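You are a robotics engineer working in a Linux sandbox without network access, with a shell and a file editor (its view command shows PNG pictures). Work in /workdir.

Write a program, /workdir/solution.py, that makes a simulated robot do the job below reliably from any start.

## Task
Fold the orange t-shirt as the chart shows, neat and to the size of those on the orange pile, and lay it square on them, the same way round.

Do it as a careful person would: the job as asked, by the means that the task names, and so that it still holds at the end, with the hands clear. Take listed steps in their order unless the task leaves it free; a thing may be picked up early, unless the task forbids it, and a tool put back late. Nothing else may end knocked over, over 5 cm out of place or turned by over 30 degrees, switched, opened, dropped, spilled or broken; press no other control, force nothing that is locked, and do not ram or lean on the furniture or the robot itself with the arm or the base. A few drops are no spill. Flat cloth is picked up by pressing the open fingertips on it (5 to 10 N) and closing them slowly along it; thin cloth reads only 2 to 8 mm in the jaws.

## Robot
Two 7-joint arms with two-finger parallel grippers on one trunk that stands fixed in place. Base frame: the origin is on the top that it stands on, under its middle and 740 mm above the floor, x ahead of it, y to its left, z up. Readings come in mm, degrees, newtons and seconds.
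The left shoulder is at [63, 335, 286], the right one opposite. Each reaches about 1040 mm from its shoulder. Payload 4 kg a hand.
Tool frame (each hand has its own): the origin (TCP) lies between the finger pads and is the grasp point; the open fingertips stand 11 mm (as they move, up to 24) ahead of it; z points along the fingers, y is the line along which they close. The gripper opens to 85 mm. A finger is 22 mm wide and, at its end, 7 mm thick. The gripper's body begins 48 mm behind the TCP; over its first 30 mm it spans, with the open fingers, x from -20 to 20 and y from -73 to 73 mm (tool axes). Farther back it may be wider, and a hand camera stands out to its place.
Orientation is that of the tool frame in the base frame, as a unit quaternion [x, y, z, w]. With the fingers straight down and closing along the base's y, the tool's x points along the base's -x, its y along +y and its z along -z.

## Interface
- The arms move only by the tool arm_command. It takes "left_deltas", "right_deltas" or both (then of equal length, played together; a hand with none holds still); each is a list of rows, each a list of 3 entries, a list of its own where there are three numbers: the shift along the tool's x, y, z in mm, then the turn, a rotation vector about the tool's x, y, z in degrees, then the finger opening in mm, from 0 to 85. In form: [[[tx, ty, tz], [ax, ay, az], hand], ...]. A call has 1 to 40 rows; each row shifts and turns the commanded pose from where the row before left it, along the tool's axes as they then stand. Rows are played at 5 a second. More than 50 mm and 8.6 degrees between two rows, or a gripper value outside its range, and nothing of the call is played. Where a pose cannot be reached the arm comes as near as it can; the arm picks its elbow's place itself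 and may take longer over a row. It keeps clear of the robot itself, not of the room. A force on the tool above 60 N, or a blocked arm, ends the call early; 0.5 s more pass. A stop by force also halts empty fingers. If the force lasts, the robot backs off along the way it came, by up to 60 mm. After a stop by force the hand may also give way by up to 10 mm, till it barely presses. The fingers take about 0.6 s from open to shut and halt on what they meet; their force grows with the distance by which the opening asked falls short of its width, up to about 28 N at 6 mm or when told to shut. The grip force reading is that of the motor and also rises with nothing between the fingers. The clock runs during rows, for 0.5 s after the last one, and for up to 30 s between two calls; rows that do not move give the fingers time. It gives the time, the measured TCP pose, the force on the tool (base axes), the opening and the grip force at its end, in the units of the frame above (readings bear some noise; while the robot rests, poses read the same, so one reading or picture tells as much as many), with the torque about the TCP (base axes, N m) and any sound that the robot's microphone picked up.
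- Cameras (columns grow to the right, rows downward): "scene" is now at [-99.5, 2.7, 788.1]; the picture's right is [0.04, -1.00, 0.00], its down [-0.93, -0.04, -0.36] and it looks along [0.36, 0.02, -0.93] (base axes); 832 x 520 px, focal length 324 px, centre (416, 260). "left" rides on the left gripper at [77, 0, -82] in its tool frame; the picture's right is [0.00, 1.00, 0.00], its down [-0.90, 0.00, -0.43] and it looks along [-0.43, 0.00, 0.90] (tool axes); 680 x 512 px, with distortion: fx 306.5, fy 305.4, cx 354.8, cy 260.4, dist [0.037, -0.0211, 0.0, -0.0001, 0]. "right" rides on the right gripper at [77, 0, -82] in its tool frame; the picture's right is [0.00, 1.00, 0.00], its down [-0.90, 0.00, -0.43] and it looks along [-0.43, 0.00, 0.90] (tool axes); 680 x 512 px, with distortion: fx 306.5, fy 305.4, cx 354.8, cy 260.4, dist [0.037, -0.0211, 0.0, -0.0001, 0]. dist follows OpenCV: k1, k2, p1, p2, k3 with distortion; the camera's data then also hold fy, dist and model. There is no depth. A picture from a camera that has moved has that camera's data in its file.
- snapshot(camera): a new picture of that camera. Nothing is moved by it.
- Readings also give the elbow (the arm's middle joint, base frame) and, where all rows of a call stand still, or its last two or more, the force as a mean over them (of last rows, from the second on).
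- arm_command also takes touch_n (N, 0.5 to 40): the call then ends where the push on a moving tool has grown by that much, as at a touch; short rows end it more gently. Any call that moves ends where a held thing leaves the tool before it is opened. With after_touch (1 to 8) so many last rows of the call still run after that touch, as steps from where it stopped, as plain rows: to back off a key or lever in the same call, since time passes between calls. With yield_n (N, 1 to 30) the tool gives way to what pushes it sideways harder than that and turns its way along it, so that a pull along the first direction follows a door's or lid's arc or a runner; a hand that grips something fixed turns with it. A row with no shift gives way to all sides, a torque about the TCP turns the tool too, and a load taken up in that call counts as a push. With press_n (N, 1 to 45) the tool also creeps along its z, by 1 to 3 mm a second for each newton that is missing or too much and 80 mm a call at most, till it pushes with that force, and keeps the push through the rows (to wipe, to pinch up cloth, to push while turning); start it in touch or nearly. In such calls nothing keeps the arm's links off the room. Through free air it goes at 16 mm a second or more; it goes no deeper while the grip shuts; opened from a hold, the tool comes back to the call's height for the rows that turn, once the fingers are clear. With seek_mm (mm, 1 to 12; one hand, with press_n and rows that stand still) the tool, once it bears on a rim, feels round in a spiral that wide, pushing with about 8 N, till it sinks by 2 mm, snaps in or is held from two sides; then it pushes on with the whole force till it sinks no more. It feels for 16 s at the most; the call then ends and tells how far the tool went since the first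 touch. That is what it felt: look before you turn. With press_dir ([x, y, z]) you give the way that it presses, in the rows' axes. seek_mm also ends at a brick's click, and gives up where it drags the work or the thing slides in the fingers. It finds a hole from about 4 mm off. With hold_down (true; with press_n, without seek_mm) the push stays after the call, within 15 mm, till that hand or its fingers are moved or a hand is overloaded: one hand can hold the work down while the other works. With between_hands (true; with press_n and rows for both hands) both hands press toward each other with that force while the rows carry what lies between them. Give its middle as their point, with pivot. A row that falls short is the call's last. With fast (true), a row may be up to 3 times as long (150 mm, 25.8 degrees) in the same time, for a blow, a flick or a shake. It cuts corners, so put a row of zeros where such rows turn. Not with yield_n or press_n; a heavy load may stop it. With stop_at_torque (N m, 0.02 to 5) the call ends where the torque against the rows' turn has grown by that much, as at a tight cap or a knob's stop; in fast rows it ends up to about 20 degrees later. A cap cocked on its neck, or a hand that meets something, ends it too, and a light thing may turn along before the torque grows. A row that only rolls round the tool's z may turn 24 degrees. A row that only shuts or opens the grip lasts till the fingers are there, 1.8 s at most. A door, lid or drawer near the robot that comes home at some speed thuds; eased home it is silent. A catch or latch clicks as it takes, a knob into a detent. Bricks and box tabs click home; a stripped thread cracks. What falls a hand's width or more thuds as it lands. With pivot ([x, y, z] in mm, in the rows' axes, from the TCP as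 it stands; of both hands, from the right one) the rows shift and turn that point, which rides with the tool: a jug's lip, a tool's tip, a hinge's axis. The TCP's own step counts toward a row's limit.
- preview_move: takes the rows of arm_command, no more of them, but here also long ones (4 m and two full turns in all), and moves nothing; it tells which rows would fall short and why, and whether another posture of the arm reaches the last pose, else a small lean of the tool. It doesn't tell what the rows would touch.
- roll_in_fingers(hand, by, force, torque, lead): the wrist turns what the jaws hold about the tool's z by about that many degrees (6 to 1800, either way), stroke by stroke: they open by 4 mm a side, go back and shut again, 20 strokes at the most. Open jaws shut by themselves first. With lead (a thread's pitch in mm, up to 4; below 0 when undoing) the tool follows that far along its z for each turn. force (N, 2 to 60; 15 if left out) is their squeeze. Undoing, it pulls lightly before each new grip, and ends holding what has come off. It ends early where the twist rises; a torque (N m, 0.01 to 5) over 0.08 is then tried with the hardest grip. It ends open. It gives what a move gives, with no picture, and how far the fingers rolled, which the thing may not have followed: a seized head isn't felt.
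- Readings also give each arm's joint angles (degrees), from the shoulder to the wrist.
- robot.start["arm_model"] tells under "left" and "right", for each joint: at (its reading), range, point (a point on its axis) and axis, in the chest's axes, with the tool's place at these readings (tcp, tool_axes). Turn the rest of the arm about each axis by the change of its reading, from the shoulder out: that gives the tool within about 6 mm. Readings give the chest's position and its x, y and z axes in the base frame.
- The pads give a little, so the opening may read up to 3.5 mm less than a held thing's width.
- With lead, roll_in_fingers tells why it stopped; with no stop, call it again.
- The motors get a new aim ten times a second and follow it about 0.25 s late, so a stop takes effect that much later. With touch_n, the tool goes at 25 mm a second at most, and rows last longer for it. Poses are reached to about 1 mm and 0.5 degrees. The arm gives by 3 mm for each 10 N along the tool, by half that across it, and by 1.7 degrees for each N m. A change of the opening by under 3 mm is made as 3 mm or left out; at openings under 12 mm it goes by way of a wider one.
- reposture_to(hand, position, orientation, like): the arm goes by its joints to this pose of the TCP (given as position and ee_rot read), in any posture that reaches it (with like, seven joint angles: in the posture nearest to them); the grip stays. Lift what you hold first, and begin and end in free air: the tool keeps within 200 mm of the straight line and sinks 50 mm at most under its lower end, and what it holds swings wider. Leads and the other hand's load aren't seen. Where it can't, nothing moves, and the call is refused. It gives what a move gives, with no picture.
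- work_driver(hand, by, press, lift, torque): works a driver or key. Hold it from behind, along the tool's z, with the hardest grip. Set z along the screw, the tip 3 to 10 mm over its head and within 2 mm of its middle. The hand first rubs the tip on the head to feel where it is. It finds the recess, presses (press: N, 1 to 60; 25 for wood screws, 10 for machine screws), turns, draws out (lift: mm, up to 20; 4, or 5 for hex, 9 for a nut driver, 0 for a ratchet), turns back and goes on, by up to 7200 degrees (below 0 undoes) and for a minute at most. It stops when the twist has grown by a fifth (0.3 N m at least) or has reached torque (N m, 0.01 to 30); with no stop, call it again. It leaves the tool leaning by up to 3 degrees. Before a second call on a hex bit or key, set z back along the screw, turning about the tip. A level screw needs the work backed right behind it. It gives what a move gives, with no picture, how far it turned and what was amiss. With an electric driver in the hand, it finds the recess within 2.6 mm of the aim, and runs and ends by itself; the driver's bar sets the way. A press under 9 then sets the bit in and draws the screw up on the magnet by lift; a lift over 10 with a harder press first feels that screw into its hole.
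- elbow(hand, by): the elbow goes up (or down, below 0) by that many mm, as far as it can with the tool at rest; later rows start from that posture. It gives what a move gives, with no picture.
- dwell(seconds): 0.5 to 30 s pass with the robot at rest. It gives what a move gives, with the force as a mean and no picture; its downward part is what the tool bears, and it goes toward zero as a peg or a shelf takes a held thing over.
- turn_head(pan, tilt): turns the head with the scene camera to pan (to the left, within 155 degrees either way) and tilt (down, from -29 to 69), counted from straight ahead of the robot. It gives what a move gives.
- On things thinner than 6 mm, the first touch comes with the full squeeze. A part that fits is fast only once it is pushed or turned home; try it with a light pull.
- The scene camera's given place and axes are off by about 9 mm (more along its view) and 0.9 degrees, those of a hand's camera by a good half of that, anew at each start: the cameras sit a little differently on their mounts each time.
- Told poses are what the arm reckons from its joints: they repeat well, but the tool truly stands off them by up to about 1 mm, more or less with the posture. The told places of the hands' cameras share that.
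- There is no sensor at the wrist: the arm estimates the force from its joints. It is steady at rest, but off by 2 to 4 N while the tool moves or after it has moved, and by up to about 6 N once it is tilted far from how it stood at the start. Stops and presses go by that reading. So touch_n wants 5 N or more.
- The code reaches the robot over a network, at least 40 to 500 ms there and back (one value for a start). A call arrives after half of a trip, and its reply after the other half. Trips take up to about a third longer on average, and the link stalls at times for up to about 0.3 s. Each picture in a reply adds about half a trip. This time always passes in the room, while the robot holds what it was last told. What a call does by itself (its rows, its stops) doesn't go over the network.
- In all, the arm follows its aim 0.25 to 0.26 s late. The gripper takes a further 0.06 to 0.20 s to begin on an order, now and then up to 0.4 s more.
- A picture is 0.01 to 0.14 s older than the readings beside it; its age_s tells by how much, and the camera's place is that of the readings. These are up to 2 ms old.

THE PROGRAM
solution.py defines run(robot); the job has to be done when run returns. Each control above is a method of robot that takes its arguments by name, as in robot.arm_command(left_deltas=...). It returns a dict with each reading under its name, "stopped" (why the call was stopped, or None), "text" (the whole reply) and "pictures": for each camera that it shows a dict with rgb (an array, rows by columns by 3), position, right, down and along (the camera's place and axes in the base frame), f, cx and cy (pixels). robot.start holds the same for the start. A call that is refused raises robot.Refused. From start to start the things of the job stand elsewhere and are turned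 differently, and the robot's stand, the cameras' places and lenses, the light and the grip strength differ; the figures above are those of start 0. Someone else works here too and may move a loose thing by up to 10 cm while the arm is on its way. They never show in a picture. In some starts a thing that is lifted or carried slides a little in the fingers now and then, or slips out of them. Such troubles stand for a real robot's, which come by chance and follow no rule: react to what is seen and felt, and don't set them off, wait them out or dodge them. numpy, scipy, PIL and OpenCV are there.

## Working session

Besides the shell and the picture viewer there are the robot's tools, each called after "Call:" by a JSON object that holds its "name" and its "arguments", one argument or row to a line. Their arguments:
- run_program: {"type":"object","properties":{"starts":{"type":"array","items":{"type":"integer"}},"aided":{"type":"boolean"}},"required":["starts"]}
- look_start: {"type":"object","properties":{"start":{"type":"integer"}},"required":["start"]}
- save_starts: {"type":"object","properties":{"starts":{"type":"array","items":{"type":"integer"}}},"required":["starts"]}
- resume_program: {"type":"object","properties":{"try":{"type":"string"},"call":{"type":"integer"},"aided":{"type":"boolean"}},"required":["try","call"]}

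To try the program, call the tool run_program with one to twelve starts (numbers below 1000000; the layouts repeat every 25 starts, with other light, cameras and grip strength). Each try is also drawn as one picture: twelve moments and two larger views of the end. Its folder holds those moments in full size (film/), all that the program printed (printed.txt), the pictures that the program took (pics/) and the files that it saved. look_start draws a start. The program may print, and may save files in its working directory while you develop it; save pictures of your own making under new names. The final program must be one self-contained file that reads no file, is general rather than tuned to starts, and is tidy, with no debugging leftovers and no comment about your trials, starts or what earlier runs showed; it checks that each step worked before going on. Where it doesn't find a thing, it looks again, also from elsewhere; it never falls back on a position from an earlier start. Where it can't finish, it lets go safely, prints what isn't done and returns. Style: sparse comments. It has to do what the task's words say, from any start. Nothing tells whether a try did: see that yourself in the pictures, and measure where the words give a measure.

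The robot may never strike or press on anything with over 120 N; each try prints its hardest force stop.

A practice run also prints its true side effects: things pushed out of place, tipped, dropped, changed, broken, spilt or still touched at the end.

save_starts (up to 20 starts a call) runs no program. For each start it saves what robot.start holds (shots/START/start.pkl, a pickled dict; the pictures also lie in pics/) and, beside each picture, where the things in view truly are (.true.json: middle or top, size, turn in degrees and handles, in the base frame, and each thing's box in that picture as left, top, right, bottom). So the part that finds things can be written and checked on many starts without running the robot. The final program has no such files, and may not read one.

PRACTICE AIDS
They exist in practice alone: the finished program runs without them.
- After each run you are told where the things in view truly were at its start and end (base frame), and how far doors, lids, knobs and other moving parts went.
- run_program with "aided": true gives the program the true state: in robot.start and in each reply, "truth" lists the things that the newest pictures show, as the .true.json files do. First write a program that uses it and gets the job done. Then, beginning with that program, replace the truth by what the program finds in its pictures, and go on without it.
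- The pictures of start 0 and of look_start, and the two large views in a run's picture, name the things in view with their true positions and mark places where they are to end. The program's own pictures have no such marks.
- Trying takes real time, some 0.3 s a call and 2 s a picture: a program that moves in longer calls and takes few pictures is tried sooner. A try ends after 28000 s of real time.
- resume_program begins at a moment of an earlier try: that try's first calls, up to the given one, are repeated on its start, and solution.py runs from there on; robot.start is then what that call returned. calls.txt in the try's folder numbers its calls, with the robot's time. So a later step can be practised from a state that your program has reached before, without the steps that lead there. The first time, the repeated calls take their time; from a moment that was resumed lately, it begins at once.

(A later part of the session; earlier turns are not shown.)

```bash
cd /workdir; cat dev/job.py
```

```text
# ---------------------------------------------------------------- the job

def placed(views, error, z):
    """Where the pixels that go with each view lie on the level z, given the camera's error."""
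    return np.array([View(view.picture, error).ground(pixels, z) for view, pixels in views])


class Job:
    def __init__(self, robot):
        self.robot, self.arms = robot, Arms(robot)
        self.errors, self.tries = {camera: np.zeros(6) for camera in ("scene", *HANDS)}, 0

    def look(self, camera):
        reply = self.robot.snapshot(camera=camera)
        self.last = reply  # DEV
        return View(reply["pictures"][camera], self.errors[camera])

    @staticmethod
    def parked():
        places = {h: vec(380, 1.45 * SHOULDER[h][1], 330) for h in HANDS}
        return {h: np.r_[p, heading(h, p) + 180, 0, 0] for h, p in places.items()}

    def park(self):
        if not self.arms.travel(self.parked(), hold=PARKED):
            raise Failed("the arms could not get out of the way")
        self.arms.unwind()

    def overhead(self, hand, point, turn):
        """A picture by that hand, turned that far from its easiest pose."""
        yaw = heading(hand, point) + 180 + turn
        self.arms.travel({**self.parked(), hand: np.r_[point - 45 * way(yaw), 320, yaw, 0, 0]}, {hand: 85.}, ROUGHLY)
        return self.look(hand)

    def find_shirt(self):
        for pan in (0, -35, 35):
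            self.robot.turn_head(pan=pan, tilt=69)
            view = self.look("scene")
            hem = find_hem(view)
            edge = hem and front_edge(view, np.r_[POSTS, hull(hem.outline)])
            if edge:
                return view, hem, edge
        raise Failed("the loose shirt's hem and the table's edge were not found")

    def view_pile(self, guess):
        """Two opposite views of the pile, each with the pixel of its print; None where there is no pile."""
        self.hand, views = min(HANDS, key=lambda h: norm(guess - SHOULDER[h][:2])), []
        for turn in (-90, 90, -60, 120):
            view = self.overhead(self.hand, guess, turn)
            pile = find_pile(view, 35., guess)
            if pile:
                views.append((view, view.pixels(raised(pile.mark, 35.))))
                guess = pile.frame.origin
            if len(views) == 2:
                return views
            if not views and turn > 0:
                return None

    def search_pile(self, scene, hem, edge):
        """Tries the other orange patches, of which the trunk may hide much."""
        patches = [p for p in scene.outlines(30., 1200.) if depth_in(hem.outline, p.mean(0)) < -20]
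        patches.sort(key=lambda p: -area(p) / max(edge.local(p.mean(0))[0], 200))
        while patches:
            near = [norm(p.mean(0) - patches[0].mean(0)) < 230 for p in patches]
            guess = cv2.minEnclosingCircle(np.vstack([p for p, k in zip(patches, near) if k]).astype(np.float32))[0]
            patches = [p for p, k in zip(patches, near) if not k]
            views = self.view_pile(vec(*guess))
            if views:
                return views
        raise Failed("the pile was not found")

    def measure_pile(self, views):
        error = self.errors[self.hand]
        mark = placed(views, error, self.top).mean(0)
        a, b = (find_pile(View(view.picture, error), self.top - 8, mark) for view, _ in views)
        frame = Frame((a.frame.origin + b.frame.origin) / 2, angle(a.frame.u + b.frame.u))
        self.pile = Folded(frame, (a.length + b.length) / 2, (a.width + b.width) / 2, mark)
        self.crease = self.pile.width / 2

    def view_hem(self, hand, hem):
        """Views by that hand from different sides, each with the pixels of the hem's corners."""
        middle, line = hem.corners.mean(0), hem.corners[1] - hem.corners[0]
        square, views = np.clip((angle(line) - 90 - heading(hand, middle)) % 180, 45, 135), []
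        for turn, shift in ((square, 80), (square, -80), (square - 180, -80), (-100, 0), (100, 0)):
            view = self.overhead(hand, middle + shift * unit(line), turn)
            seen = find_hem(view)
            if seen and norm(seen.corners - hem.corners).max() < 70:
                views.append((view, view.pixels(raised(seen.corners, 3.))))
            if len(views) == 3:
                break
        log('   hem views', hand, len(views))  # DEV
        if not views:
            raise Failed("the hem's corners were not seen from above")
        return views

    def survey(self):
        """Finds the things and corrects the cameras: all their views have to agree with each other."""
        self.park()
        scene, hem, edge = self.find_shirt()
        piles = self.search_pile(scene, hem, edge)
        hems = {h: self.view_hem(h, hem) for h in sorted(HANDS, key=lambda h: h != self.hand)}
        hems["scene"] = [(scene, scene.pixels(raised(hem.corners, 3.)))]
        doubt = np.r_[np.outer((.6, .6, 1), (7, 7, 12, .7, .7, .7)).ravel(), 20]

        def split(x):
            return dict(zip(hems, x[:18].reshape(3, 6))), 40 + x[18]

        def misfit(x):
            errors, top = split(x)
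            groups = np.vstack([placed(hems[c], errors[c], 3.) for c in hems]), placed(piles, errors[self.hand], top)
            return np.concatenate([*((group - group.mean(0)).ravel() for group in groups), x / doubt])

        fit = least_squares(misfit, np.zeros(19))
        self.errors, self.top = split(fit.x)
        log('   misfit', np.round(np.sqrt((fit.fun[:-19] ** 2).mean()), 2))  # DEV
        self.measure_pile(piles)
        scene = View(scene.picture, self.errors["scene"])
        self.hem = find_hem(scene)
        on_table = np.r_[POSTS, hull(self.hem.outline), self.pile_corners(0.)[:, :2]]
        self.edge = front_edge(scene, on_table) or edge
        clutter = self.clutter(scene)
        self.table = Table(self.edge, on_table, self.pile, clutter, scene.place)
        self.table_args = self.edge, on_table, self.pile, clutter, scene.place  # DEV
        log_survey(self, scene, piles, hems, self.hem.corners, clutter)  # DEV
        self.side, self.first, self.second = plan_sides(self.table, self.arms, self.hem, self.crease)

    def pile_corners(self, z, margin=0.):
        half = vec(self.pile.length, self.pile.width) / 2 + margin
        return raised(self.pile.frame.world(half * vec((1, 1), (1, -1), (-1, -1), (-1, 1))), z)

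    def clutter(self, scene):
        """Other coloured things, the chart's drawings among them, may stand anywhere along their rays."""
        points = []
        for patch in scene.outlines(150., 150., View.coloured):
            pixel = scene.pixels(raised(patch.mean(0), 150.))
            foot, head = (raised(scene.ground(pixel, z), z) for z in (0., 280.))
            known = depth_in(self.hem.outline, foot[:2]) > -40 or norm(foot[:2] - self.pile.frame.origin) < 230
            if area(patch) < 8000 and not known and self.edge.local(foot)[0] > 0 and norm(patch.mean(0)) < 800:
                points.append(patch.mean(0))
                if capsule_gap(head[None], np.zeros(1), self.arms.obstacles + TRUNK).min() > 10:
                    self.arms.obstacles.append((foot, head, 60))
        return points

    def outline(self, tag=None):
        """The shirt's outline, bridged where the camera post hides it."""
        view = self.look("scene")
        tag and (log_truth(tag, self.last), log_view(tag, view))  # DEV
        view.blank(np.r_[self.pile_corners(0., 14.), self.pile_corners(self.top, 14.)])
        loops = view.outlines(4., 12000.)
        if not loops:
            raise Failed("the shirt is not to be seen")
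        loop = min(loops, key=lambda o: norm(o.mean(0) - self.frame.at(240)))
        return along(loop[(abs(loop[:, 1]) > 42) | (loop[:, 0] > 112)], 2.)

    def play(self, move, step):
        self.arms.take(move)
        self.arms.lay(move, step)
        self.park()

    def locate(self, open_side=0, folded=(-1, 1)):
        """Finds the shirt anew, by its open side or else by its creases; gives its outline in its own frame."""
        loop = self.outline()
        self.frame = find_spread(loop, self.frame, open_side) if open_side else find_strip(loop, self.frame, folded, self.crease)
        return self.frame.local(loop)

    def loose_hem(self):
        self.park()
        hem = find_hem(self.look("scene"))
        if hem is None:
            raise Failed("the hem's corners are not to be seen")
        return hem

    def spread(self):
        hem = self.loose_hem()
        place = plan_heap(self.table, self.arms, hem, self.first)
        if apart(place, hem_frame(hem)):
            self.arms.push(heap_slide(hem_frame(hem), place))
            hem = self.loose_hem()
        self.frame = self.first
        self.play(spreading(hem, self.frame), 36.)
        self.outline('flat')  # DEV
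        points = self.locate(self.side)
        log('spread', I(np.ptp(points, axis=0)), I(area(points) / 1000), I(self.first.local(self.frame.at(240))))  # DEV
        if np.ptp(points[:, 0]) < LENGTH - 45 or area(points) < .7 * area(OUTLINE):
            raise Failed("the shirt does not lie flat")

    def on_table(self, points, side):
        """Moves points in from that side of the shirt as far as they hang over the table's edge."""
        over = (14 - self.edge.local(self.frame.world(points))[:, 0]).clip(0)
        return points - np.outer(over / max(abs(self.frame.v @ self.edge.u), .5), vec(0, side))

    def fold_side(self, side):
        points, crease = self.locate(side), self.crease
        sleeve = self.on_table(points[abs(points[:, 0] - SLEEVE[0]) < 22], side)
        points = self.on_table(vec((20, border(points, 1, side, 20, 120)(20)), sleeve[(side * sleeve[:, 1]).argmax()]), side)
        log('side', side, I(self.frame.origin), I(self.frame.degrees), I(points))  # DEV
        if (side * points[:, 1]).min() < crease:
            raise Failed("a side of the shirt is out of reach")
        self.play(side_fold(self.frame, points, side, crease, 5. * (side != self.side)), 25.)
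        points = self.frame.local(self.outline('drag' if side == self.side else 'strip'))
        flank = [side * border(points, 1, side, u - 30, u + 30)(u) for u in (40, 160, 280, 410)]
        log('crease', I(flank))  # DEV
        if max(flank) > crease + 35:
            raise Failed("a side of the shirt is not folded in")

    def slide(self, goal, folded=(-1, 1)):
        """Slides the shirt, which has those sides folded in, to the goal."""
        self.locate(0, folded)
        self.arms.push(strip_slide(self.frame, goal, self.crease))
        self.park()
        self.frame = goal
        self.outline('half' if len(folded) == 1 else 'moved')  # DEV
        self.locate(0, folded)
        log('slid', I(goal.local(self.frame.at(vec(0, LENGTH)))))  # DEV
        if norm(goal.at(vec(0, LENGTH)) - self.frame.at(vec(0, LENGTH))).max() > (25, 35, 60)[self.tries]:
            raise Failed("the shirt did not come along")

    def fold_hem(self):
        self.locate()
        place, pull = plan_hem(self.table, self.arms, self.frame, self.crease)
        if apart(place, self.frame):
            self.slide(place)
        points = self.locate()
        frame = self.frame
        log('strip', [I(border(points, 1, s, u - 30, u + 30)(u)) for s in (-1, 1) for u in (40, 160, 280, 410)], log_neck(frame, points))  # DEV
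        if points[:, 0].max() < 330:
            raise Failed("the shirt does not lie at its full length")
        v = vec(*[border(points, 1, side, 10, 90)(20) - VAR['hin'] * side for side in (-1, 1)])
        points = np.c_[[border(points, 0, -1, at - 20, at + 20)(at) for at in v * 82 / abs(v)], v]
        expected = shoulders_after(frame, pull)
        move = hem_fold(frame, points, pull, expected)
        self.arms.take(move)
        self.arms.carry(move, 24., stop=1)
        if min(self.arms.held()) < (1.7, 1.7, 1)[self.tries]:
            raise Failed("a layer of the hem stayed on the table")
        self.arms.carry(move, 24., 1, -2)
        shoulders = expected
        with suppress(Failed):
            shoulders = find_shoulders([self.look(h) for h in HANDS], expected)
        log_truth('lift', self.last)  # DEV
        log('shoulders', pull, I(expected.local(shoulders.origin)), I(shoulders.degrees - frame.degrees))  # DEV
        self.arms.lay(hem_fold(frame, points, pull, shoulders), 22., start=-2)
        self.frame = Frame(shoulders.at(-107), shoulders.degrees)
        self.park()

    def view_folded(self):
        """The folded shirt from above, and its outline in its own frame."""
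        view = self.overhead(self.hand, self.frame.origin, 0.)
        self.seen = view  # DEV
        log_truth('pack', self.last)  # DEV
        view.blank(np.r_[self.pile_corners(0., 14.), self.pile_corners(self.top, 14.)])
        loops = view.outlines(12., 25000.)
        if not loops:
            raise Failed("the folded shirt is not to be seen")
        loop = min(loops, key=lambda o: norm(o.mean(0) - self.frame.origin))
        box = fit_box(loop, self.frame.degrees)
        if max(abs(box.length - self.pile.length - 15), abs(box.width - self.pile.width - 10)) > 50:
            raise Failed("the shirt is not folded to the pile's size")
        self.frame = box.frame
        return box, box.frame.local(loop)

    def bring_round(self):
        """Slides the folded shirt to where the hands can take it well."""
        box, _ = self.view_folded()
        log_view('pack0', self.seen, box.frame, 12.); log('folded', I(box.frame.origin), I(box.frame.degrees), I([box.length, box.width]))  # DEV
        place, self.end = plan_lift(self.table, self.arms, box, self.pile, self.top)
        if apart(place, box.frame):
            self.arms.push(pack_slide(box.frame, place))
            self.frame = place
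            self.park()

    def stack(self):
        views = self.view_pile(self.pile.frame.origin)
        if not views:
            raise Failed("the pile is gone")
        self.measure_pile(views)
        log('pile', I(self.pile.frame.origin), round(self.pile.frame.degrees, 1), I([self.pile.length, self.pile.width]))  # DEV
        box, points = self.view_folded()
        frame, v = facing(box.frame, self.end), vec(-1, 1) * VAR['tv']
        ends = vec(*[border(self.end * points, 0, 1, at - 12, at + 12)(at) for at in v])
        # The hem may hide the shoulders, which slope away from the collar.
        shortest = np.minimum(ends, box.length / 2 - .45 * (abs(v) - COLLAR_TIP) * (self.end > 0))
        pins = np.c_[shortest - VAR['gather'] - 4 * self.tries, v]
        move = transfer(frame, pins, min((ends - pins[:, 0]).max() + 8, 70), facing(self.pile.frame, self.end), self.top)
        log('pack', I(box.frame.origin), I(box.frame.degrees), I([box.length, box.width]), I(ends), I(pins), I(move.bite))  # DEV
        self.n = getattr(self, 'n', 0) + 1  # DEV
        log_view(f'pack{self.n}', self.seen, box.frame, 12., frame.world(np.r_[pins, np.c_[ends, v]]))  # DEV
        self.park()
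        self.arms.take(move)
        self.arms.carry(move, 26., stop=1)
        views, patch = [self.look(h) for h in HANDS], lattice(np.arange(-10, 32, 2), np.arange(-30, 31, 2))
        left = [lying(views, frame.world(pin + patch), 3.).mean() for pin in pins]
        held = self.arms.held()
        log('left behind', np.round(left, 2), held); log_truth('up', self.last)  # DEV
        [(log_view(f'up{self.n}{h[0]}', w, box.frame, 3., frame.world(pins)), cv2.imwrite(f'o_raw{self.n}{h[0]}.png', w.rgb[..., ::-1])) for h, w in zip(HANDS, views)]  # DEV
        if max(left) > (.3, .3, .6)[self.tries] or min(held) < (4.6, 4.2, 2.5)[self.tries]:
            raise Failed("a layer of the shirt stayed on the table")
        self.arms.carry(move, 26., 1, -4)
        self.robot.dwell(seconds=1)
        peek(self, 'hang')  # DEV
        self.arms.hook = lambda: peek(self, 'laid')  # DEV
        self.arms.lay(move, 22., -4)

    def inspect(self):
        self.park()
        view = self.overhead(self.hand, self.pile.frame.origin, 0.)
        log_truth('end', self.last)  # DEV
        log_view('end', view, self.pile.frame, self.top + 18, self.pile_corners(0.))  # DEV
        top = find_pile(view, self.top + 18, self.pile.frame.origin)
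        log('end', top and (I(self.pile.frame.local(top.frame.origin)), round(wrap(top.frame.degrees - self.pile.frame.degrees), 1), I([top.length, top.width]), I(self.pile.frame.local(top.mark) - self.pile.frame.local(self.pile.mark))))  # DEV
        log_side(self)  # DEV
        self.park()

    def attempt(self, step, *args):
        """A step that fails is undone, as far as the hands still hold it, and begun again with a new look."""
        if checkpoint(self, step.__name__ + str(args[-1:])): return  # DEV
        for self.tries in range(3):
            try:
                return step(*args)
            except Failed:
                log('RETRY', step.__name__, __import__('sys').exc_info()[1])  # DEV
                self.arms.put_back()
                if self.tries == 2:
                    raise
                self.park()

    def work(self):
        self.attempt(self.survey)
        self.attempt(self.spread)
        self.attempt(self.fold_side, self.side)
        if apart(self.first, self.second):
            self.attempt(self.slide, self.second, [self.side])
        self.attempt(self.fold_side, -self.side)
        self.attempt(self.fold_hem)
        self.attempt(self.bring_round)
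        self.attempt(self.stack)
        self.attempt(self.inspect)


def run(robot):
    VAR.update(PER.get(round(robot.start['pictures']['scene']['f'], 2), {})); log('VAR', VAR)  # DEV
    job = Job(robot)
    try:
        job.work()
    except (Failed, robot.Refused) as trouble:
        print("Not done:", trouble)
        log('FAILED', trouble)  # DEV
        job.arms.let_go()
        with suppress(Failed, robot.Refused):
            job.park()
```

```bash
cd /workdir; cat dev/motion.py; cat dev/arms.py
```

```text
"""Folds the loose orange t-shirt as the chart shows and lays it on the orange pile."""
from collections import namedtuple
from contextlib import suppress
from heapq import heappop, heappush
from itertools import product

import cv2
import numpy as np
from scipy import ndimage
from scipy.optimize import least_squares
from scipy.sparse.csgraph import dijkstra
from scipy.spatial.transform import Rotation


class Failed(Exception):
    """A step did not work."""


# ---------------------------------------------------------------- geometry (mm, degrees)

def vec(*a):
    return np.array(a, float)


def norm(v):
    return np.linalg.norm(v, axis=-1)


def unit(v):
    return np.asarray(v, float) / np.maximum(norm(v), 1e-9)[..., None]


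def way(degrees):
    return np.stack([np.cos(np.radians(degrees)), np.sin(np.radians(degrees))], -1)


def angle(v):
    return np.degrees(np.arctan2(v[..., 1], v[..., 0]))


def wrap(degrees):
    return (degrees + 180) % 360 - 180


def left_of(v):
    return vec(-v[1], v[0])


def raised(points, z):
    points = np.asarray(points, float)[..., :2]
    return np.concatenate([points, np.broadcast_to(z, points.shape[:-1])[..., None]], -1)


def lattice(first, second):
    return np.stack(np.meshgrid(first, second, indexing="ij"), -1).astype(float)


class Frame:
    """On the table: u runs toward a shirt's collar, v to the left of that."""

    def __init__(self, origin, degrees):
        self.origin, self.degrees = np.array(origin[:2], float), float(degrees)
        self.u = way(self.degrees)
        self.v = left_of(self.u)

    def at(self, u, v=0.):
        return self.origin + np.multiply.outer(u, self.u) + np.multiply.outer(v, self.v)

    def world(self, points):
        return self.at(*np.moveaxis(np.asarray(points, float), -1, 0))

    def local(self, points):
        d = np.asarray(points)[..., :2] - self.origin
        return np.stack([d @ self.u, d @ self.v], -1)


# ---------------------------------------------------------------- arm model
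# A hand pose is [x, y, z of the fingertips, yaw, lean x, lean y]. At zero lean the fingers point
# down; they close across the yaw's direction, and the camera stands out on the opposite side.

HANDS = ("left", "right")
SHOULDER = {"left": vec(60, 330, 286), "right": vec(60, -330, 286)}
UPPER_ARM, FOREARM, WRIST_TO_TIP, TCP_TO_TIP = 421., 314., 333., 23.
# Spheres (x, y, z from the fingertips, radius) in tool axes; the last one is the wrist.
HAND_BALLS = np.array([
    [0, 0, -22, 24], [0, 30, -68, 30], [0, -30, -68, 30], [0, 0, -108, 45], [77, 0, -113, 32],
    [0, 0, -165, 45], [52, 24, -198, 33], [52, -24, -198, 33], [0, 0, -255, 46], [0, 0, -333, 54]], float)
ARM_RADII, ELBOW = np.r_[HAND_BALLS[:, 3], 46, 46, 50, 62, 62, 62, 64], 13
# Capsules (end, end, radius): the arms' columns and shoulders, then the camera post.
TRUNK = [((60, y, low), (60, y, 290), r) for y in (330, -330) for low, r in ((0, 55), (270, 64))]
TRUNK += [((0, 0, 0), (0, 0, 25), 50), ((0, 0, 85), (45, 0, 85), 27),
          ((0, 0, 100), (-140, 0, 740), 24), ((-120, 0, 780), (-120, 0, 800), 80)]
LEANS = lattice(*[np.arange(-80, 81, 10)] * 2).reshape(-1, 2)
LEANS = LEANS[norm(LEANS) < 84]


def tool_axes(pose):
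    flat = pose.reshape(-1, 6)
    lean = Rotation.from_rotvec(np.radians(np.c_[flat[:, 5], -flat[:, 4], 0 * flat[:, 4]]))
    c, s = way(flat[:, 3]).T
    upright = np.stack([-c, -s, 0 * c, -s, c, 0 * c, 0 * c, 0 * c, 0 * c - 1], -1).reshape(-1, 3, 3)
    return (lean.as_matrix() @ upright).reshape(pose.shape[:-1] + (3, 3))


def wrist_of(pose):
    return pose[..., :3] - WRIST_TO_TIP * tool_axes(pose)[..., 2]


def heading(hand, point):
    inward = -30 if hand == "left" else 30
    return wrap(angle(point[..., :2] - SHOULDER[hand][:2]) - inward) + inward


def arm_shape(hand, pose):
    """Spheres along the arm with its elbow up, and by how much it oversteps its joint ranges."""
    axes = tool_axes(pose)
    balls = pose[..., None, :3] + HAND_BALLS[:, :3] @ np.swapaxes(axes, -1, -2)
    wrist, shoulder = balls[..., -1, :], SHOULDER[hand]
    reach = wrist - shoulder
    span, ahead = norm(reach), unit(reach)
    up = unit(vec(0, 0, 1) - ahead * ahead[..., 2:])
    held = span.clip(150, 734)[..., None]
    along = (held ** 2 + UPPER_ARM ** 2 - FOREARM ** 2) / (2 * held)
    elbow = shoulder + along * ahead + np.sqrt((UPPER_ARM ** 2 - along ** 2).clip(0)) * up
    forearm = unit(wrist - elbow)
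    bend = np.degrees(np.arccos((forearm * axes[..., 2]).sum(-1).clip(-1, 1)))
    hinge = np.cross(forearm, axes[..., 2]) + .3 * np.cross(up, ahead)
    roll = pose[..., 3] - heading(hand, wrist) - 180
    roll += wrap(angle((hinge[..., None] * axes[..., [1, 0]]).sum(-2) * vec(-1, 1)) - roll)
    # An arm that reaches past the other one's column has to pass in front of it.
    tip_past, wrist_past = (-np.sign(shoulder[1]) * p[..., 1] - 330 for p in (pose, wrist))
    share = (tip_past / (tip_past - wrist_past).clip(1)).clip(0, 1)
    behind = (150 - pose[..., 0] - share * (wrist[..., 0] - pose[..., 0])) * (tip_past / 40).clip(0, 1)
    over = np.stack([3 * (254 - span), span - 712, 3 * (bend - 106), 1.5 * (abs(roll) - 155),
                     130 - norm(reach[..., :2]), behind], -1)
    links = [wrist + (elbow - wrist) * k for k in (.25, .5, .75, 1)]
    links += [elbow + (shoulder - elbow) * k for k in (.22, .44, .66)]
    return np.concatenate([balls, np.stack(links, -2)], -2), over


def capsule_gap(balls, radii, capsules):
    a, b = (np.array([c[i] for c in capsules], float) for i in (0, 1))
    d = balls[..., None, :] - a
    k = ((d * (b - a)).sum(-1) / ((b - a) ** 2).sum(-1)).clip(0, 1)
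    gap = norm(d - k[..., None] * (b - a)) - radii[:, None] - [c[2] for c in capsules]
    return gap.reshape(balls.shape[:-2] + (-1,))


def arm_strain(hand, pose, obstacles, spare=0.):
    balls, over = arm_shape(hand, pose)
    n = len(HAND_BALLS) + 2
    near = 14 + spare - np.concatenate([capsule_gap(balls[..., :n, :], ARM_RADII[:n], TRUNK + obstacles),
                                        capsule_gap(balls[..., n:, :], ARM_RADII[n:] + 14, TRUNK[-2:])], -1)
    low = 8 + ARM_RADII[3:n] - balls[..., 3:n, 2]
    return balls, np.concatenate([over + spare * vec(2, 1, 1, 2, 0, 0), near, low], -1).clip(0)


def pair_strain(a, b, spare=0.):
    square = (a * a).sum(-1)[..., None] + (b * b).sum(-1)[..., None, :] - 2 * a @ np.swapaxes(b, -1, -2)
    gap = np.sqrt(square.clip(0)) - ARM_RADII[:, None] - ARM_RADII
    return (20 + spare - gap).clip(0).reshape(gap.shape[:-2] + (-1,))


def strain(poses, obstacles, spare=0.):
    a, left = arm_strain("left", poses[..., :6], obstacles, spare)
    b, right = arm_strain("right", poses[..., 6:], obstacles, spare)
    return np.concatenate([left, right, pair_strain(a, b, spare)], -1)


def relax(wish, weight, obstacles, spare, guess, firm=1.):
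    """Bends a two-hand path (knots by 12) as little as it takes to be reachable and clear."""
    n = len(wish)
    diff = np.diff(np.eye(n), axis=0)
    smooth = np.kron(diff.T @ diff, np.diag(np.tile([.12, .12, .12, .3, .35, .35], 2) ** 2))
    spring = smooth + np.diag(weight.ravel() ** 2)
    probes = np.r_[np.zeros((1, 12)), .05 * np.eye(12)]

    def cost(x):
        d = (x - wish).ravel()
        return d @ spring @ d + ((firm * strain(x[1:], obstacles, spare)) ** 2).sum()

    x, best = guess, cost(guess)
    for _ in range(25):
        if best < 1e-3:
            break
        r = firm * strain(x[:, None] + probes, obstacles, spare)
        r[0] = 0
        jac = (r[:, 1:] - r[:, :1]) / .05
        hess = spring.copy()
        for i in range(n):
            hess[12 * i:12 * i + 12, 12 * i:12 * i + 12] += jac[i] @ jac[i].T
        grad = spring @ (x - wish).ravel() + (jac @ r[:, 0, :, None]).ravel()
        step = -np.linalg.solve(hess, grad).reshape(n, 12)
        step *= min(1, 40 / max(abs(step).max(), 1e-9))
        trials = ((cost(x + k * step), x + k * step) for k in (1, .4, .15, .05))
        lower, trial = next((t for t in trials if t[0] < best), (None, None))
        if trial is None:
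            break
        x, gain, best = trial, best - lower, lower
        if gain < .003 * best:
            break
    return x, best + 2 * (strain(rows_of(x), obstacles) ** 2).sum()


def choose_leans(path, weight, obstacles, spare, turns):
    """Gives each hand in turn the smoothest run of leans that is reachable and clear."""
    jump = .25 * ((LEANS[:, None] - LEANS) ** 2).sum(-1)
    path = path.copy()
    for i in turns:
        own, other = slice(6 * i, 6 * i + 6), slice(6 - 6 * i, 12 - 6 * i)
        poses = path[:, None, own].repeat(len(LEANS), 1)
        poses[..., 4:] = LEANS
        balls, over = arm_strain(HANDS[i], poses, obstacles, spare)
        clash = pair_strain(balls, arm_shape(HANDS[1 - i], path[:, None, other])[0], spare)
        pull = (LEANS - path[:, None, own][..., 4:]) * weight[:, None, own][..., 4:]
        cost = (over ** 2).sum(-1) + .3 * (clash ** 2).sum(-1) + (pull ** 2).sum(-1)
        for k in range(1, len(path)):
            cost[k] += (cost[k - 1] + jump).min(1)
        pick = cost[-1].argmin()
        for k in range(len(path) - 1, 0, -1):
            if weight[k, own][4] < 5:
                path[k, own] = poses[k, pick]
            pick = (cost[k - 1] + jump[pick]).argmin()
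    return path


def detour(start, goal, obstacles):
    """The best chain of random stops between two poses of both hands."""
    rng = np.random.default_rng(0)
    share, stray = (rng.choice(values, (700, 2)).repeat(6, 1) for values in ((0, 0, .5, 1, 1), (0, 1, 1)))
    stops = start + share * (goal - start) + stray * rng.normal(0, np.tile([110, 110, 90, 40, 15, 15], 2), (700, 12))
    stops[:, 2::6] = stops[:, 2::6].clip(100, 480)
    stops = rng.permutation(np.unique(stops, axis=0))
    stops = np.vstack([start, goal, stops[np.argsort(strain(stops, obstacles, 5.).max(-1), kind="stable")[:56]]])
    i, j = np.triu_indices(len(stops), 1)
    samples = stops[i, None] + np.linspace(.04, .96, 12)[:, None] * (stops[j] - stops[i])[:, None]
    graph = np.zeros((len(stops),) * 2)
    graph[i, j] = 1 + knots(stops[j] - stops[i]) * (1 + (strain(samples, obstacles) ** 2).sum(-1).mean(-1) / 30)
    onward, chain = dijkstra(graph, False, 1, True)[1], [0]
    while onward[chain[-1]] != 1:
        chain.append(onward[chain[-1]])
    return stops[chain[1:]]


def rows_of(path, mm=46.):
    """A two-hand path in even steps that fit the rows of a command."""
    clock = np.r_[0, np.cumsum(knots(np.diff(path, axis=0), mm, 7.8) + 1e-6)]
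    ticks = np.linspace(0, clock[-1], int(np.ceil(clock[-1])) + 1)[1:]
    return np.stack([np.interp(ticks, clock, column) for column in path.T], -1)


def knots(change, mm=60., degrees=25.):
    """How many steps of that size a change of both hands' poses takes."""
    d = change.reshape(change.shape[:-1] + (2, 6))
    return np.maximum((norm(d[..., :3]) + .4 * norm(d[..., 4:])) / mm, norm(d[..., 3:]) / degrees).max(-1)


# ---------------------------------------------------------------- motion

# How firmly each number of a pose is kept.
FIXED = vec(30, 30, 30, 30, 30, 30)
ON_TRACK = vec(5, 5, 5, .4, .2, .2)
WIPING = vec(.7, .7, 8, .2, .4, .4)
ROUGHLY = vec(.4, .4, 3, .1, .2, .2)
PARKED = vec(.3, .3, .3, .02, .1, .1)
LOOSE = vec(.06, .06, .08, .03, .05, .05)

# A pinch: where it ends, the direction in which the fingers close, and by how much that may be off.
Grip = namedtuple("Grip", "point closing slack")
# A moment of a carry: a point for each grip, and how far the cloth has turned since the pinch.
Key = namedtuple("Key", "points turn")
# Two grips, the fingers' opening for them, the track from there and the direction in which the cloth is laid.
# In a scoop the hand leans by that angle: the inner finger pins the layers, the outer one ploughs along the table.
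Move = namedtuple("Move", "grips bite track onward scoop", defaults=[np.zeros(2), 0.])
LAY_LEAN, PUSH = 15., 7.5


def plough(move, grip):
    """How the hand moves while its fingers close."""
    half = move.bite / 2 * (move.scoop > 0)
    return np.r_[half * way(grip.closing), -max(2, half * np.sin(np.radians(move.scoop)) - 2.5)]


class Arms:
    def __init__(self, robot):
        self.robot, self.obstacles, self.trail, self.outward = robot, [], [], np.zeros(2)
        self.pose, self.opening, self.holding = {}, {}, {}
        self.hook = None  # DEV
        self.read(robot.start)
        for h in HANDS:
            width = robot.start[h + "_gripper_width"]
            self.opening[h] = min(width, 85.) if width > 12 else 0.

    def read(self, reply):
        self.reply = reply
        for h in HANDS:
            rot = Rotation.from_quat(reply[h + "_ee_rot"])
            z = rot.apply([0, 0, 1])
            lean = unit(z[:2]) * np.degrees(np.arccos(np.clip(-z[2], -1, 1)))
            x = (Rotation.from_rotvec(np.radians([-lean[1], lean[0], 0])) * rot).apply([-1, 0, 0])
            tip = reply[h + "_position"] + TCP_TO_TIP * z
            roll = reply[h + "_joint angles"][6] * (-1 if h == "left" else 1)
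            near = heading(h, tip - WRIST_TO_TIP * z) + 180 + roll
            self.pose[h] = np.r_[tip, near + wrap(angle(x) - near), lean]

    def deltas(self, hand, path, widths):
        poses = np.vstack([self.pose[hand], path])
        axes = tool_axes(poses)
        back = np.swapaxes(axes[:-1], 1, 2)
        shifts = (back @ np.diff(poses[:, :3] - TCP_TO_TIP * axes[..., 2], axis=0)[..., None])[..., 0]
        turns = Rotation.from_matrix(back @ axes[1:]).as_rotvec(degrees=True)
        shifts *= np.minimum(1, 49.9 / norm(shifts).clip(1))[:, None]
        turns *= np.minimum(1, 8.55 / norm(turns).clip(1))[:, None]
        return [[s.tolist(), t.tolist(), float(w)] for s, t, w in zip(shifts, turns, widths)]

    def send(self, paths, openings=None, **options):
        """Plays up to 40 poses for each hand in paths; tells whether the hands got there."""
        widths = {h: (openings or {}).get(h, [self.opening[h]] * len(path)) for h, path in paths.items()}
        rows = {h + "_deltas": self.deltas(h, path, widths[h]) for h, path in paths.items()}
        self.read(self.robot.arm_command(**rows, **options))
        self.opening.update({h: widths[h][-1] for h in paths})
        log_move(self, paths)  # DEV
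        return not self.reply["stopped"] and all(
            norm(self.pose[h][:3] - path[-1, :3]) < 12 and norm(self.pose[h][3:] - path[-1, 3:]) < 8
            for h, path in paths.items())

    def both(self):
        return np.r_[self.pose["left"], self.pose["right"]]

    def route(self, ways, spare=0., poses=None, firm=False):
        """ways: for each moving hand, a list of (pose, weight). Returns knots, their legs and the cost."""
        poses = poses or self.pose
        wish, weight, legs = [np.r_[poses["left"], poses["right"]]], [np.r_[FIXED, FIXED]], [0]
        last = weight[0]
        for i in range(max(map(len, ways.values()))):
            aims = [ways[h][i] if h in ways else (poses[h], FIXED) for h in HANDS]
            goal, hold = (np.concatenate(part) for part in zip(*aims))
            start = wish[-1]
            n = int(np.ceil(max(knots(goal - start), .01)))
            for k in range(1, n + 1):
                wish.append(start + (goal - start) * k / n)
                weight.append(hold if k == n else np.minimum(hold, last))
                legs.append(i)
            last = hold
        wish, weight, legs = np.array(wish), np.array(weight), np.array(legs)
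        task = wish, weight, self.obstacles, spare
        path, cost = relax(*task, wish)
        for turns in ((0, 1), (1, 0), (0, 1, 0, 1), (1, 0, 1, 0))[:4 if firm else 2]:
            if cost > 200:
                path, cost = min((path, cost), relax(*task, choose_leans(*task, turns)), key=lambda found: found[1])
        if firm and strain(rows_of(path, 25.), self.obstacles, spare).max() > 2:
            a, b = ((np.arange(2 * len(path) - 1) + k) // 2 for k in (0, 1))
            task = (wish[a] + wish[b]) / 2, np.minimum(weight[a], weight[b]), self.obstacles, spare
            path, legs = relax(*task, (path[a] + path[b]) / 2, 6.)[0], legs[b]
        return path, legs, cost

    def follow(self, ways, step=46., opening=None, leave=0):
        """Plays all but the last `leave` legs. If the arms fall short, it plans anew: with more room, then skipping a leg."""
        for spare, skip in ((2., 0), (7., 0), (14., 0), (7., 1), (7., 1)):
            ways = {h: w[min(skip, len(w) - 1 - leave):] for h, w in ways.items()}
            path, legs, _ = self.route(ways, spare, firm=True)
            path = path[legs <= legs[-1] - leave]
            rows = rows_of(path, step)
            log_plan(rows, self.obstacles)  # DEV
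            swing = max(np.ptp(heading(h, wrist_of(rows[:, 6 * i:6 * i + 6]))) for i, h in enumerate(HANDS))
            for part in np.array_split(rows, int(max(len(rows) / 40.5, min(swing / 60, len(rows) / 6))) + 1):
                paths = {h: part[:, 6 * i:6 * i + 6] for i, h in enumerate(HANDS) if h in ways}
                arrived = self.send(paths, {h: [w] * len(part) for h, w in (opening or {}).items()})
                self.raise_elbows()
                self.trail += list(part[:knots(part - self.both()).argmin() + 1][::-3][::-1])
                if not arrived:
                    break
            else:
                return True
            if self.lost():
                break
            knot = knots(path - self.both()).argmin()
            ways = {h: w[legs[min(knot + 1, len(path) - 1)]:] for h, w in ways.items()}
        return False

    def travel(self, goals, opening=None, hold=FIXED):
        """Empty hands go up, across and down to their goals; by a detour, if they would meet."""
        rise, goal = self.both(), np.concatenate([goals[h] for h in HANDS])
        over, high = goal.copy(), np.minimum(rise, goal)[2::6].clip(100)
        rise[2::6], over[2::6] = np.maximum(high, rise[2::6]), np.maximum(high, goal[2::6])

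        def ways(stops):
            chain = [(rise, ROUGHLY), *((stop, LOOSE) for stop in stops), (over, np.minimum(hold, ROUGHLY)), (goal, hold)]
            return {h: [(poses[6 * i:6 * i + 6], weight) for poses, weight in chain] for i, h in enumerate(HANDS)}

        def worst(choice):
            return strain(rows_of(self.route(choice)[0]), self.obstacles).max()

        middle = (rise + over) / 2
        middle[2::6] += (.2 * norm((over - rise).reshape(2, 6)[:, :2])).clip(None, 60)
        choice = ways([middle])
        if worst(choice) > 7:
            choice = min(choice, ways(detour(rise, over, self.obstacles)), key=worst)
            log('   detour', len(choice['left']))  # DEV
        return self.follow(choice, opening=opening)

    def drift(self, hand):
        return norm(self.reply[hand + "_elbow"] - arm_shape(hand, self.pose[hand])[0][ELBOW])

    def raise_elbows(self):
        """The elbows lag sideways in long swings, and then get in the other arm's way."""
        for h in HANDS:
            if self.drift(h) > 60 and self.pose[h][2] > 45:
                before = self.drift(h), self.reply['time']  # DEV
                self.read(self.robot.elbow(hand=h, by=300))
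                log('   elbow', h, I([before[0], self.drift(h)]), '%.1f' % (self.reply['time'] - before[1]), I(self.reply[h + '_joint angles']))  # DEV

    def unwind(self):
        """Brings the shoulder joints back to the middle of their ranges; the hands have to be in free air."""
        for h, sign in zip(HANDS, (-1, 1)):
            joints = self.reply[h + "_joint angles"]
            if abs(joints[2]) > 12 or joints[1] < 0:
                ahead = heading(h, self.pose[h])
                like = [sign * ahead, 20, 0, 100, 0, 60, sign * (self.pose[h][3] - ahead - 180)]
                with suppress(self.robot.Refused):
                    self.read(self.robot.reposture_to(
                        hand=h, position=self.reply[h + "_position"], orientation=self.reply[h + "_ee_rot"],
                        like=[float(q) for q in like]))

    def stances(self, hand, move, i, yaw):
        """The hand's best poses with their costs, at the start of grip i and at each key."""
        grip = move.grips[i]
        off, lean = lattice(np.linspace(-grip.slack, grip.slack, 3), np.arange(-44, 45, 4)).reshape(-1, 2).T
        # Leaning, the fingertips touch with a corner.
        corner = 11 * np.cos(np.radians(lean)) * np.clip(lean / 10, -1, 1)
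        ahead = way(yaw + off)
        poses = np.c_[grip.point[:2] - plough(move, grip)[:2] + ahead * corner[:, None],
                      grip.point[2] + 11 * abs(np.sin(np.radians(lean))), yaw + off,
                      ahead * lean[:, None] + move.scoop * way(grip.closing + off)]
        sets = [(poses, (lean / (2.5 if move.scoop else 4)) ** 2 + (5 * off / grip.slack) ** 2 + ((yaw - self.pose[hand][3]) / 60) ** 2)]
        for key in move.track:
            easy = heading(hand, key.points[i]) + 180
            twisted = np.clip(yaw + key.turn, easy - 145, easy + 145)
            poses = np.c_[np.tile(np.r_[key.points[i], twisted], (len(LEANS), 1)), LEANS]
            sets.append((poses, (norm(LEANS) / 12) ** 2 + ((twisted - yaw - key.turn) / 4) ** 2))
        found = []
        for poses, cost in sets:
            balls, over = arm_strain(hand, poses, self.obstacles)
            cost = cost + (over ** 2).sum(-1)
            keep = np.argsort(cost)[:36]
            found.append((poses[keep], balls[keep], cost[keep]))
        return found

    def holds(self, move, count):
        """The best ways for the two hands to take two grips, judged at each key by itself: (cost, poses)."""
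        options = {}
        for h, (i, grip) in product(HANDS, enumerate(move.grips)):
            ahead = heading(h, grip.point) + 180
            yaws = ahead + wrap(grip.closing + 90 - ahead) + 180 * np.arange(-2, 3)
            options[h, i] = [self.stances(h, move, i, yaw) for yaw in yaws if abs(yaw - ahead) < 200]
        pairs = [(sum(s[2][0] for s in a + b), hands, a, b) for hands in (HANDS, HANDS[::-1])
                 for a, b in product(options[hands[0], 0], options[hands[1], 1])]
        found = []
        for least, hands, a, b in sorted(pairs, key=lambda pair: pair[0]):
            if len(found) >= count and least > found[count - 1][0]:
                break
            costs = [p[2][:, None] + q[2] + (pair_strain(p[1][:, None], q[1], 12.) ** 2).sum(-1) for p, q in zip(a, b)]
            i, j = np.unravel_index(costs[0].argmin(), costs[0].shape)
            found.append((sum(c.min() for c in costs), dict(zip(hands, (a[0][0][i], b[0][0][j])))))
            found.sort(key=lambda hold: hold[0])
        return found[:count]

    def choose(self, move):
        """The cost and the hands' poses, in the grips' order, from which they can best follow the track."""
        best = (np.inf, None)
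        for cost, poses in self.holds(move, 5):
            if cost < best[0]:
                ways = self.along(self.grasp(poses, move), move, poses)
                best = min(best, (cost + self.route(ways, 0., poses)[2], poses), key=lambda hold: hold[0])
        return best

    @staticmethod
    def grasp(poses, move):
        return {h: (pose[3], pose[:2] + plough(move, grip)[:2] - grip.point[:2])
                for (h, pose), grip in zip(poses.items(), move.grips)}

    @staticmethod
    def along(holding, move, poses):
        """The ways of holding hands through the track's keys; they end leaning back toward the laid cloth."""
        ways = {}
        for i, (h, (yaw, offset)) in enumerate(holding.items()):
            leans = np.linspace(poses[h][4:], -LAY_LEAN * move.onward, len(move.track) + 1)[1:]
            ways[h] = [(np.r_[Frame(key.points[i], key.turn).at(*offset), key.points[i, 2], yaw + key.turn, lean], ON_TRACK)
                       for key, lean in zip(move.track, leans)]
        return ways

    def approach(self, move):
        cost, poses = self.choose(move)
        log('take', I(cost), {h: I(p) for h, p in poses.items()})  # DEV
        above, down = ({h: p + vec(0, 0, z, 0, 0, 0) for h, p in poses.items()} for z in (50, 1))
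        if not (self.travel(above, {h: move.bite for h in poses}) and self.follow({h: [(down[h], FIXED)] for h in poses}, 25.)):
            raise Failed("the hands could not get to the cloth")
        return poses

    def push(self, move):
        """Presses the fingertips on the cloth, and keeps the push all along the track."""
        poses = self.approach(move)
        path = self.route(self.along(self.grasp(poses, move), move, poses), 4., firm=True)[0]
        rows = np.r_[np.tile(self.both(), (6, 1)), rows_of(path, 15.)][:40]
        rows[:, 2::6] = rows[0, 2::6]
        log_plan(rows, self.obstacles)  # DEV
        self.send({h: rows[:, 6 * i:6 * i + 6] for i, h in enumerate(HANDS)}, press_n=PUSH)

    def take(self, move):
        """Presses the open fingertips on the cloth and closes them slowly."""
        poses = self.approach(move)
        closing = vec(1, 1, 1, .8, .6, .4, .2, 0, 0, 0)
        self.send({h: self.pose[h] + np.outer(1 - closing, np.r_[plough(move, grip), 0, 0, 0])
                   for h, grip in zip(poses, move.grips)}, {h: move.bite * closing for h in poses}, press_n=PUSH)
        self.holding, self.outward = self.grasp(poses, move), -way(move.grips[0].closing)
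        self.trail = [self.both() + np.tile([0, 0, 14, 0, 0, 0], 2)]
        if self.lost():
            raise Failed("the fingers missed the cloth")

    def held(self):
        return [self.reply[h + "_gripper_width"] for h in self.holding]

    def lost(self):
        return any(width < .9 for width in self.held())

    def carry(self, move, step, start=0, stop=None):
        """Follows that part of the track."""
        ways = self.along(self.holding, move._replace(track=move.track[start:]), self.pose)
        if stop is None and move.onward.any():
            # A hand that has to lean forward wraps cloth round its finger, so it stops short.
            for h, end in zip(HANDS, self.route(ways)[0][-1].reshape(2, 6)):
                for pose, _ in ways[h][-2:]:
                    pose[:3] += max(end[4:] @ move.onward - 10, 0) * np.r_[-.6 * move.onward, .3]
        leave = len(move.track[stop:]) if stop else 0
        arrived = self.follow(ways, step, leave=leave)
        arrived |= all(norm(self.pose[h][:3] - ways[h][-1 - leave][0][:3]) < 30 for h in ways)
        if self.lost() or not arrived:
            raise Failed("the cloth slipped from the fingers" if self.lost() else "a hand fell short")

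    def lay(self, move, step, start=0):
        self.carry(move, step, start)
        self.hook and self.hook()  # DEV
        self.let_go(move.onward, move.track[-1].points[:, 2] - 6)

    def put_back(self):
        """Lays what the hands still hold down where they took it."""
        if self.holding:
            self.follow({h: [(poses[6 * i:6 * i + 6], ON_TRACK) for poses in self.trail[::-1]]
                         for i, h in enumerate(HANDS)}, 26.)
            self.let_go(self.outward, (18., 18.))

    def let_go(self, onward=np.zeros(2), levels=(0., 0.)):
        """Opens the fingers; sweeping on at its level, each hand's hinder finger wipes the pinched end flat."""
        width = 20 + 2 * min(max(self.held(), default=0), 8)
        levels, self.holding = dict(zip(self.holding, levels)), {}
        if levels and not onward.any():
            self.send({h: np.tile(self.pose[h], (2, 1)) for h in levels}, {h: [36.] * 2 for h in levels})
        elif levels:
            self.follow(self.wiping(levels, (width / 2 - 3) * onward, width)[0], 9., dict.fromkeys(levels, width))
            ways, ends = self.wiping(levels, 42 * onward, width)
            # Fingers that have to point forward would shovel the cloth along, so they back out instead.
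            for h in levels:
                if ends[h][4:] @ onward > 24:
                    log('   back out', h)  # DEV
                    ways[h] = [(self.pose[h] - np.r_[50 * tool_axes(self.pose[h])[:, 2], 0, 0, 0], WIPING)]
            self.follow(ways, 14.)

    def wiping(self, levels, shift, width):
        """The ways and end poses for that shift, with the hinder fingertips level however the hands have to lean."""
        ways = {h: [(self.pose[h] + np.r_[shift, 0, 0, 0, 0], WIPING)] for h in levels}
        for _ in range(2):
            ends = dict(zip(HANDS, self.route(ways, 2.)[0][-1].reshape(2, 6)))
            for h, level in levels.items():
                axes = tool_axes(ends[h])
                dip = (width / 2 + 7) * axes[2, 1] * np.sign(axes[:2, 1] @ shift)
                ways[h][0][0][2] = level + 11 * abs(axes[2, 0]) + max(dip, -dip - 10)
        return ways, ends
```

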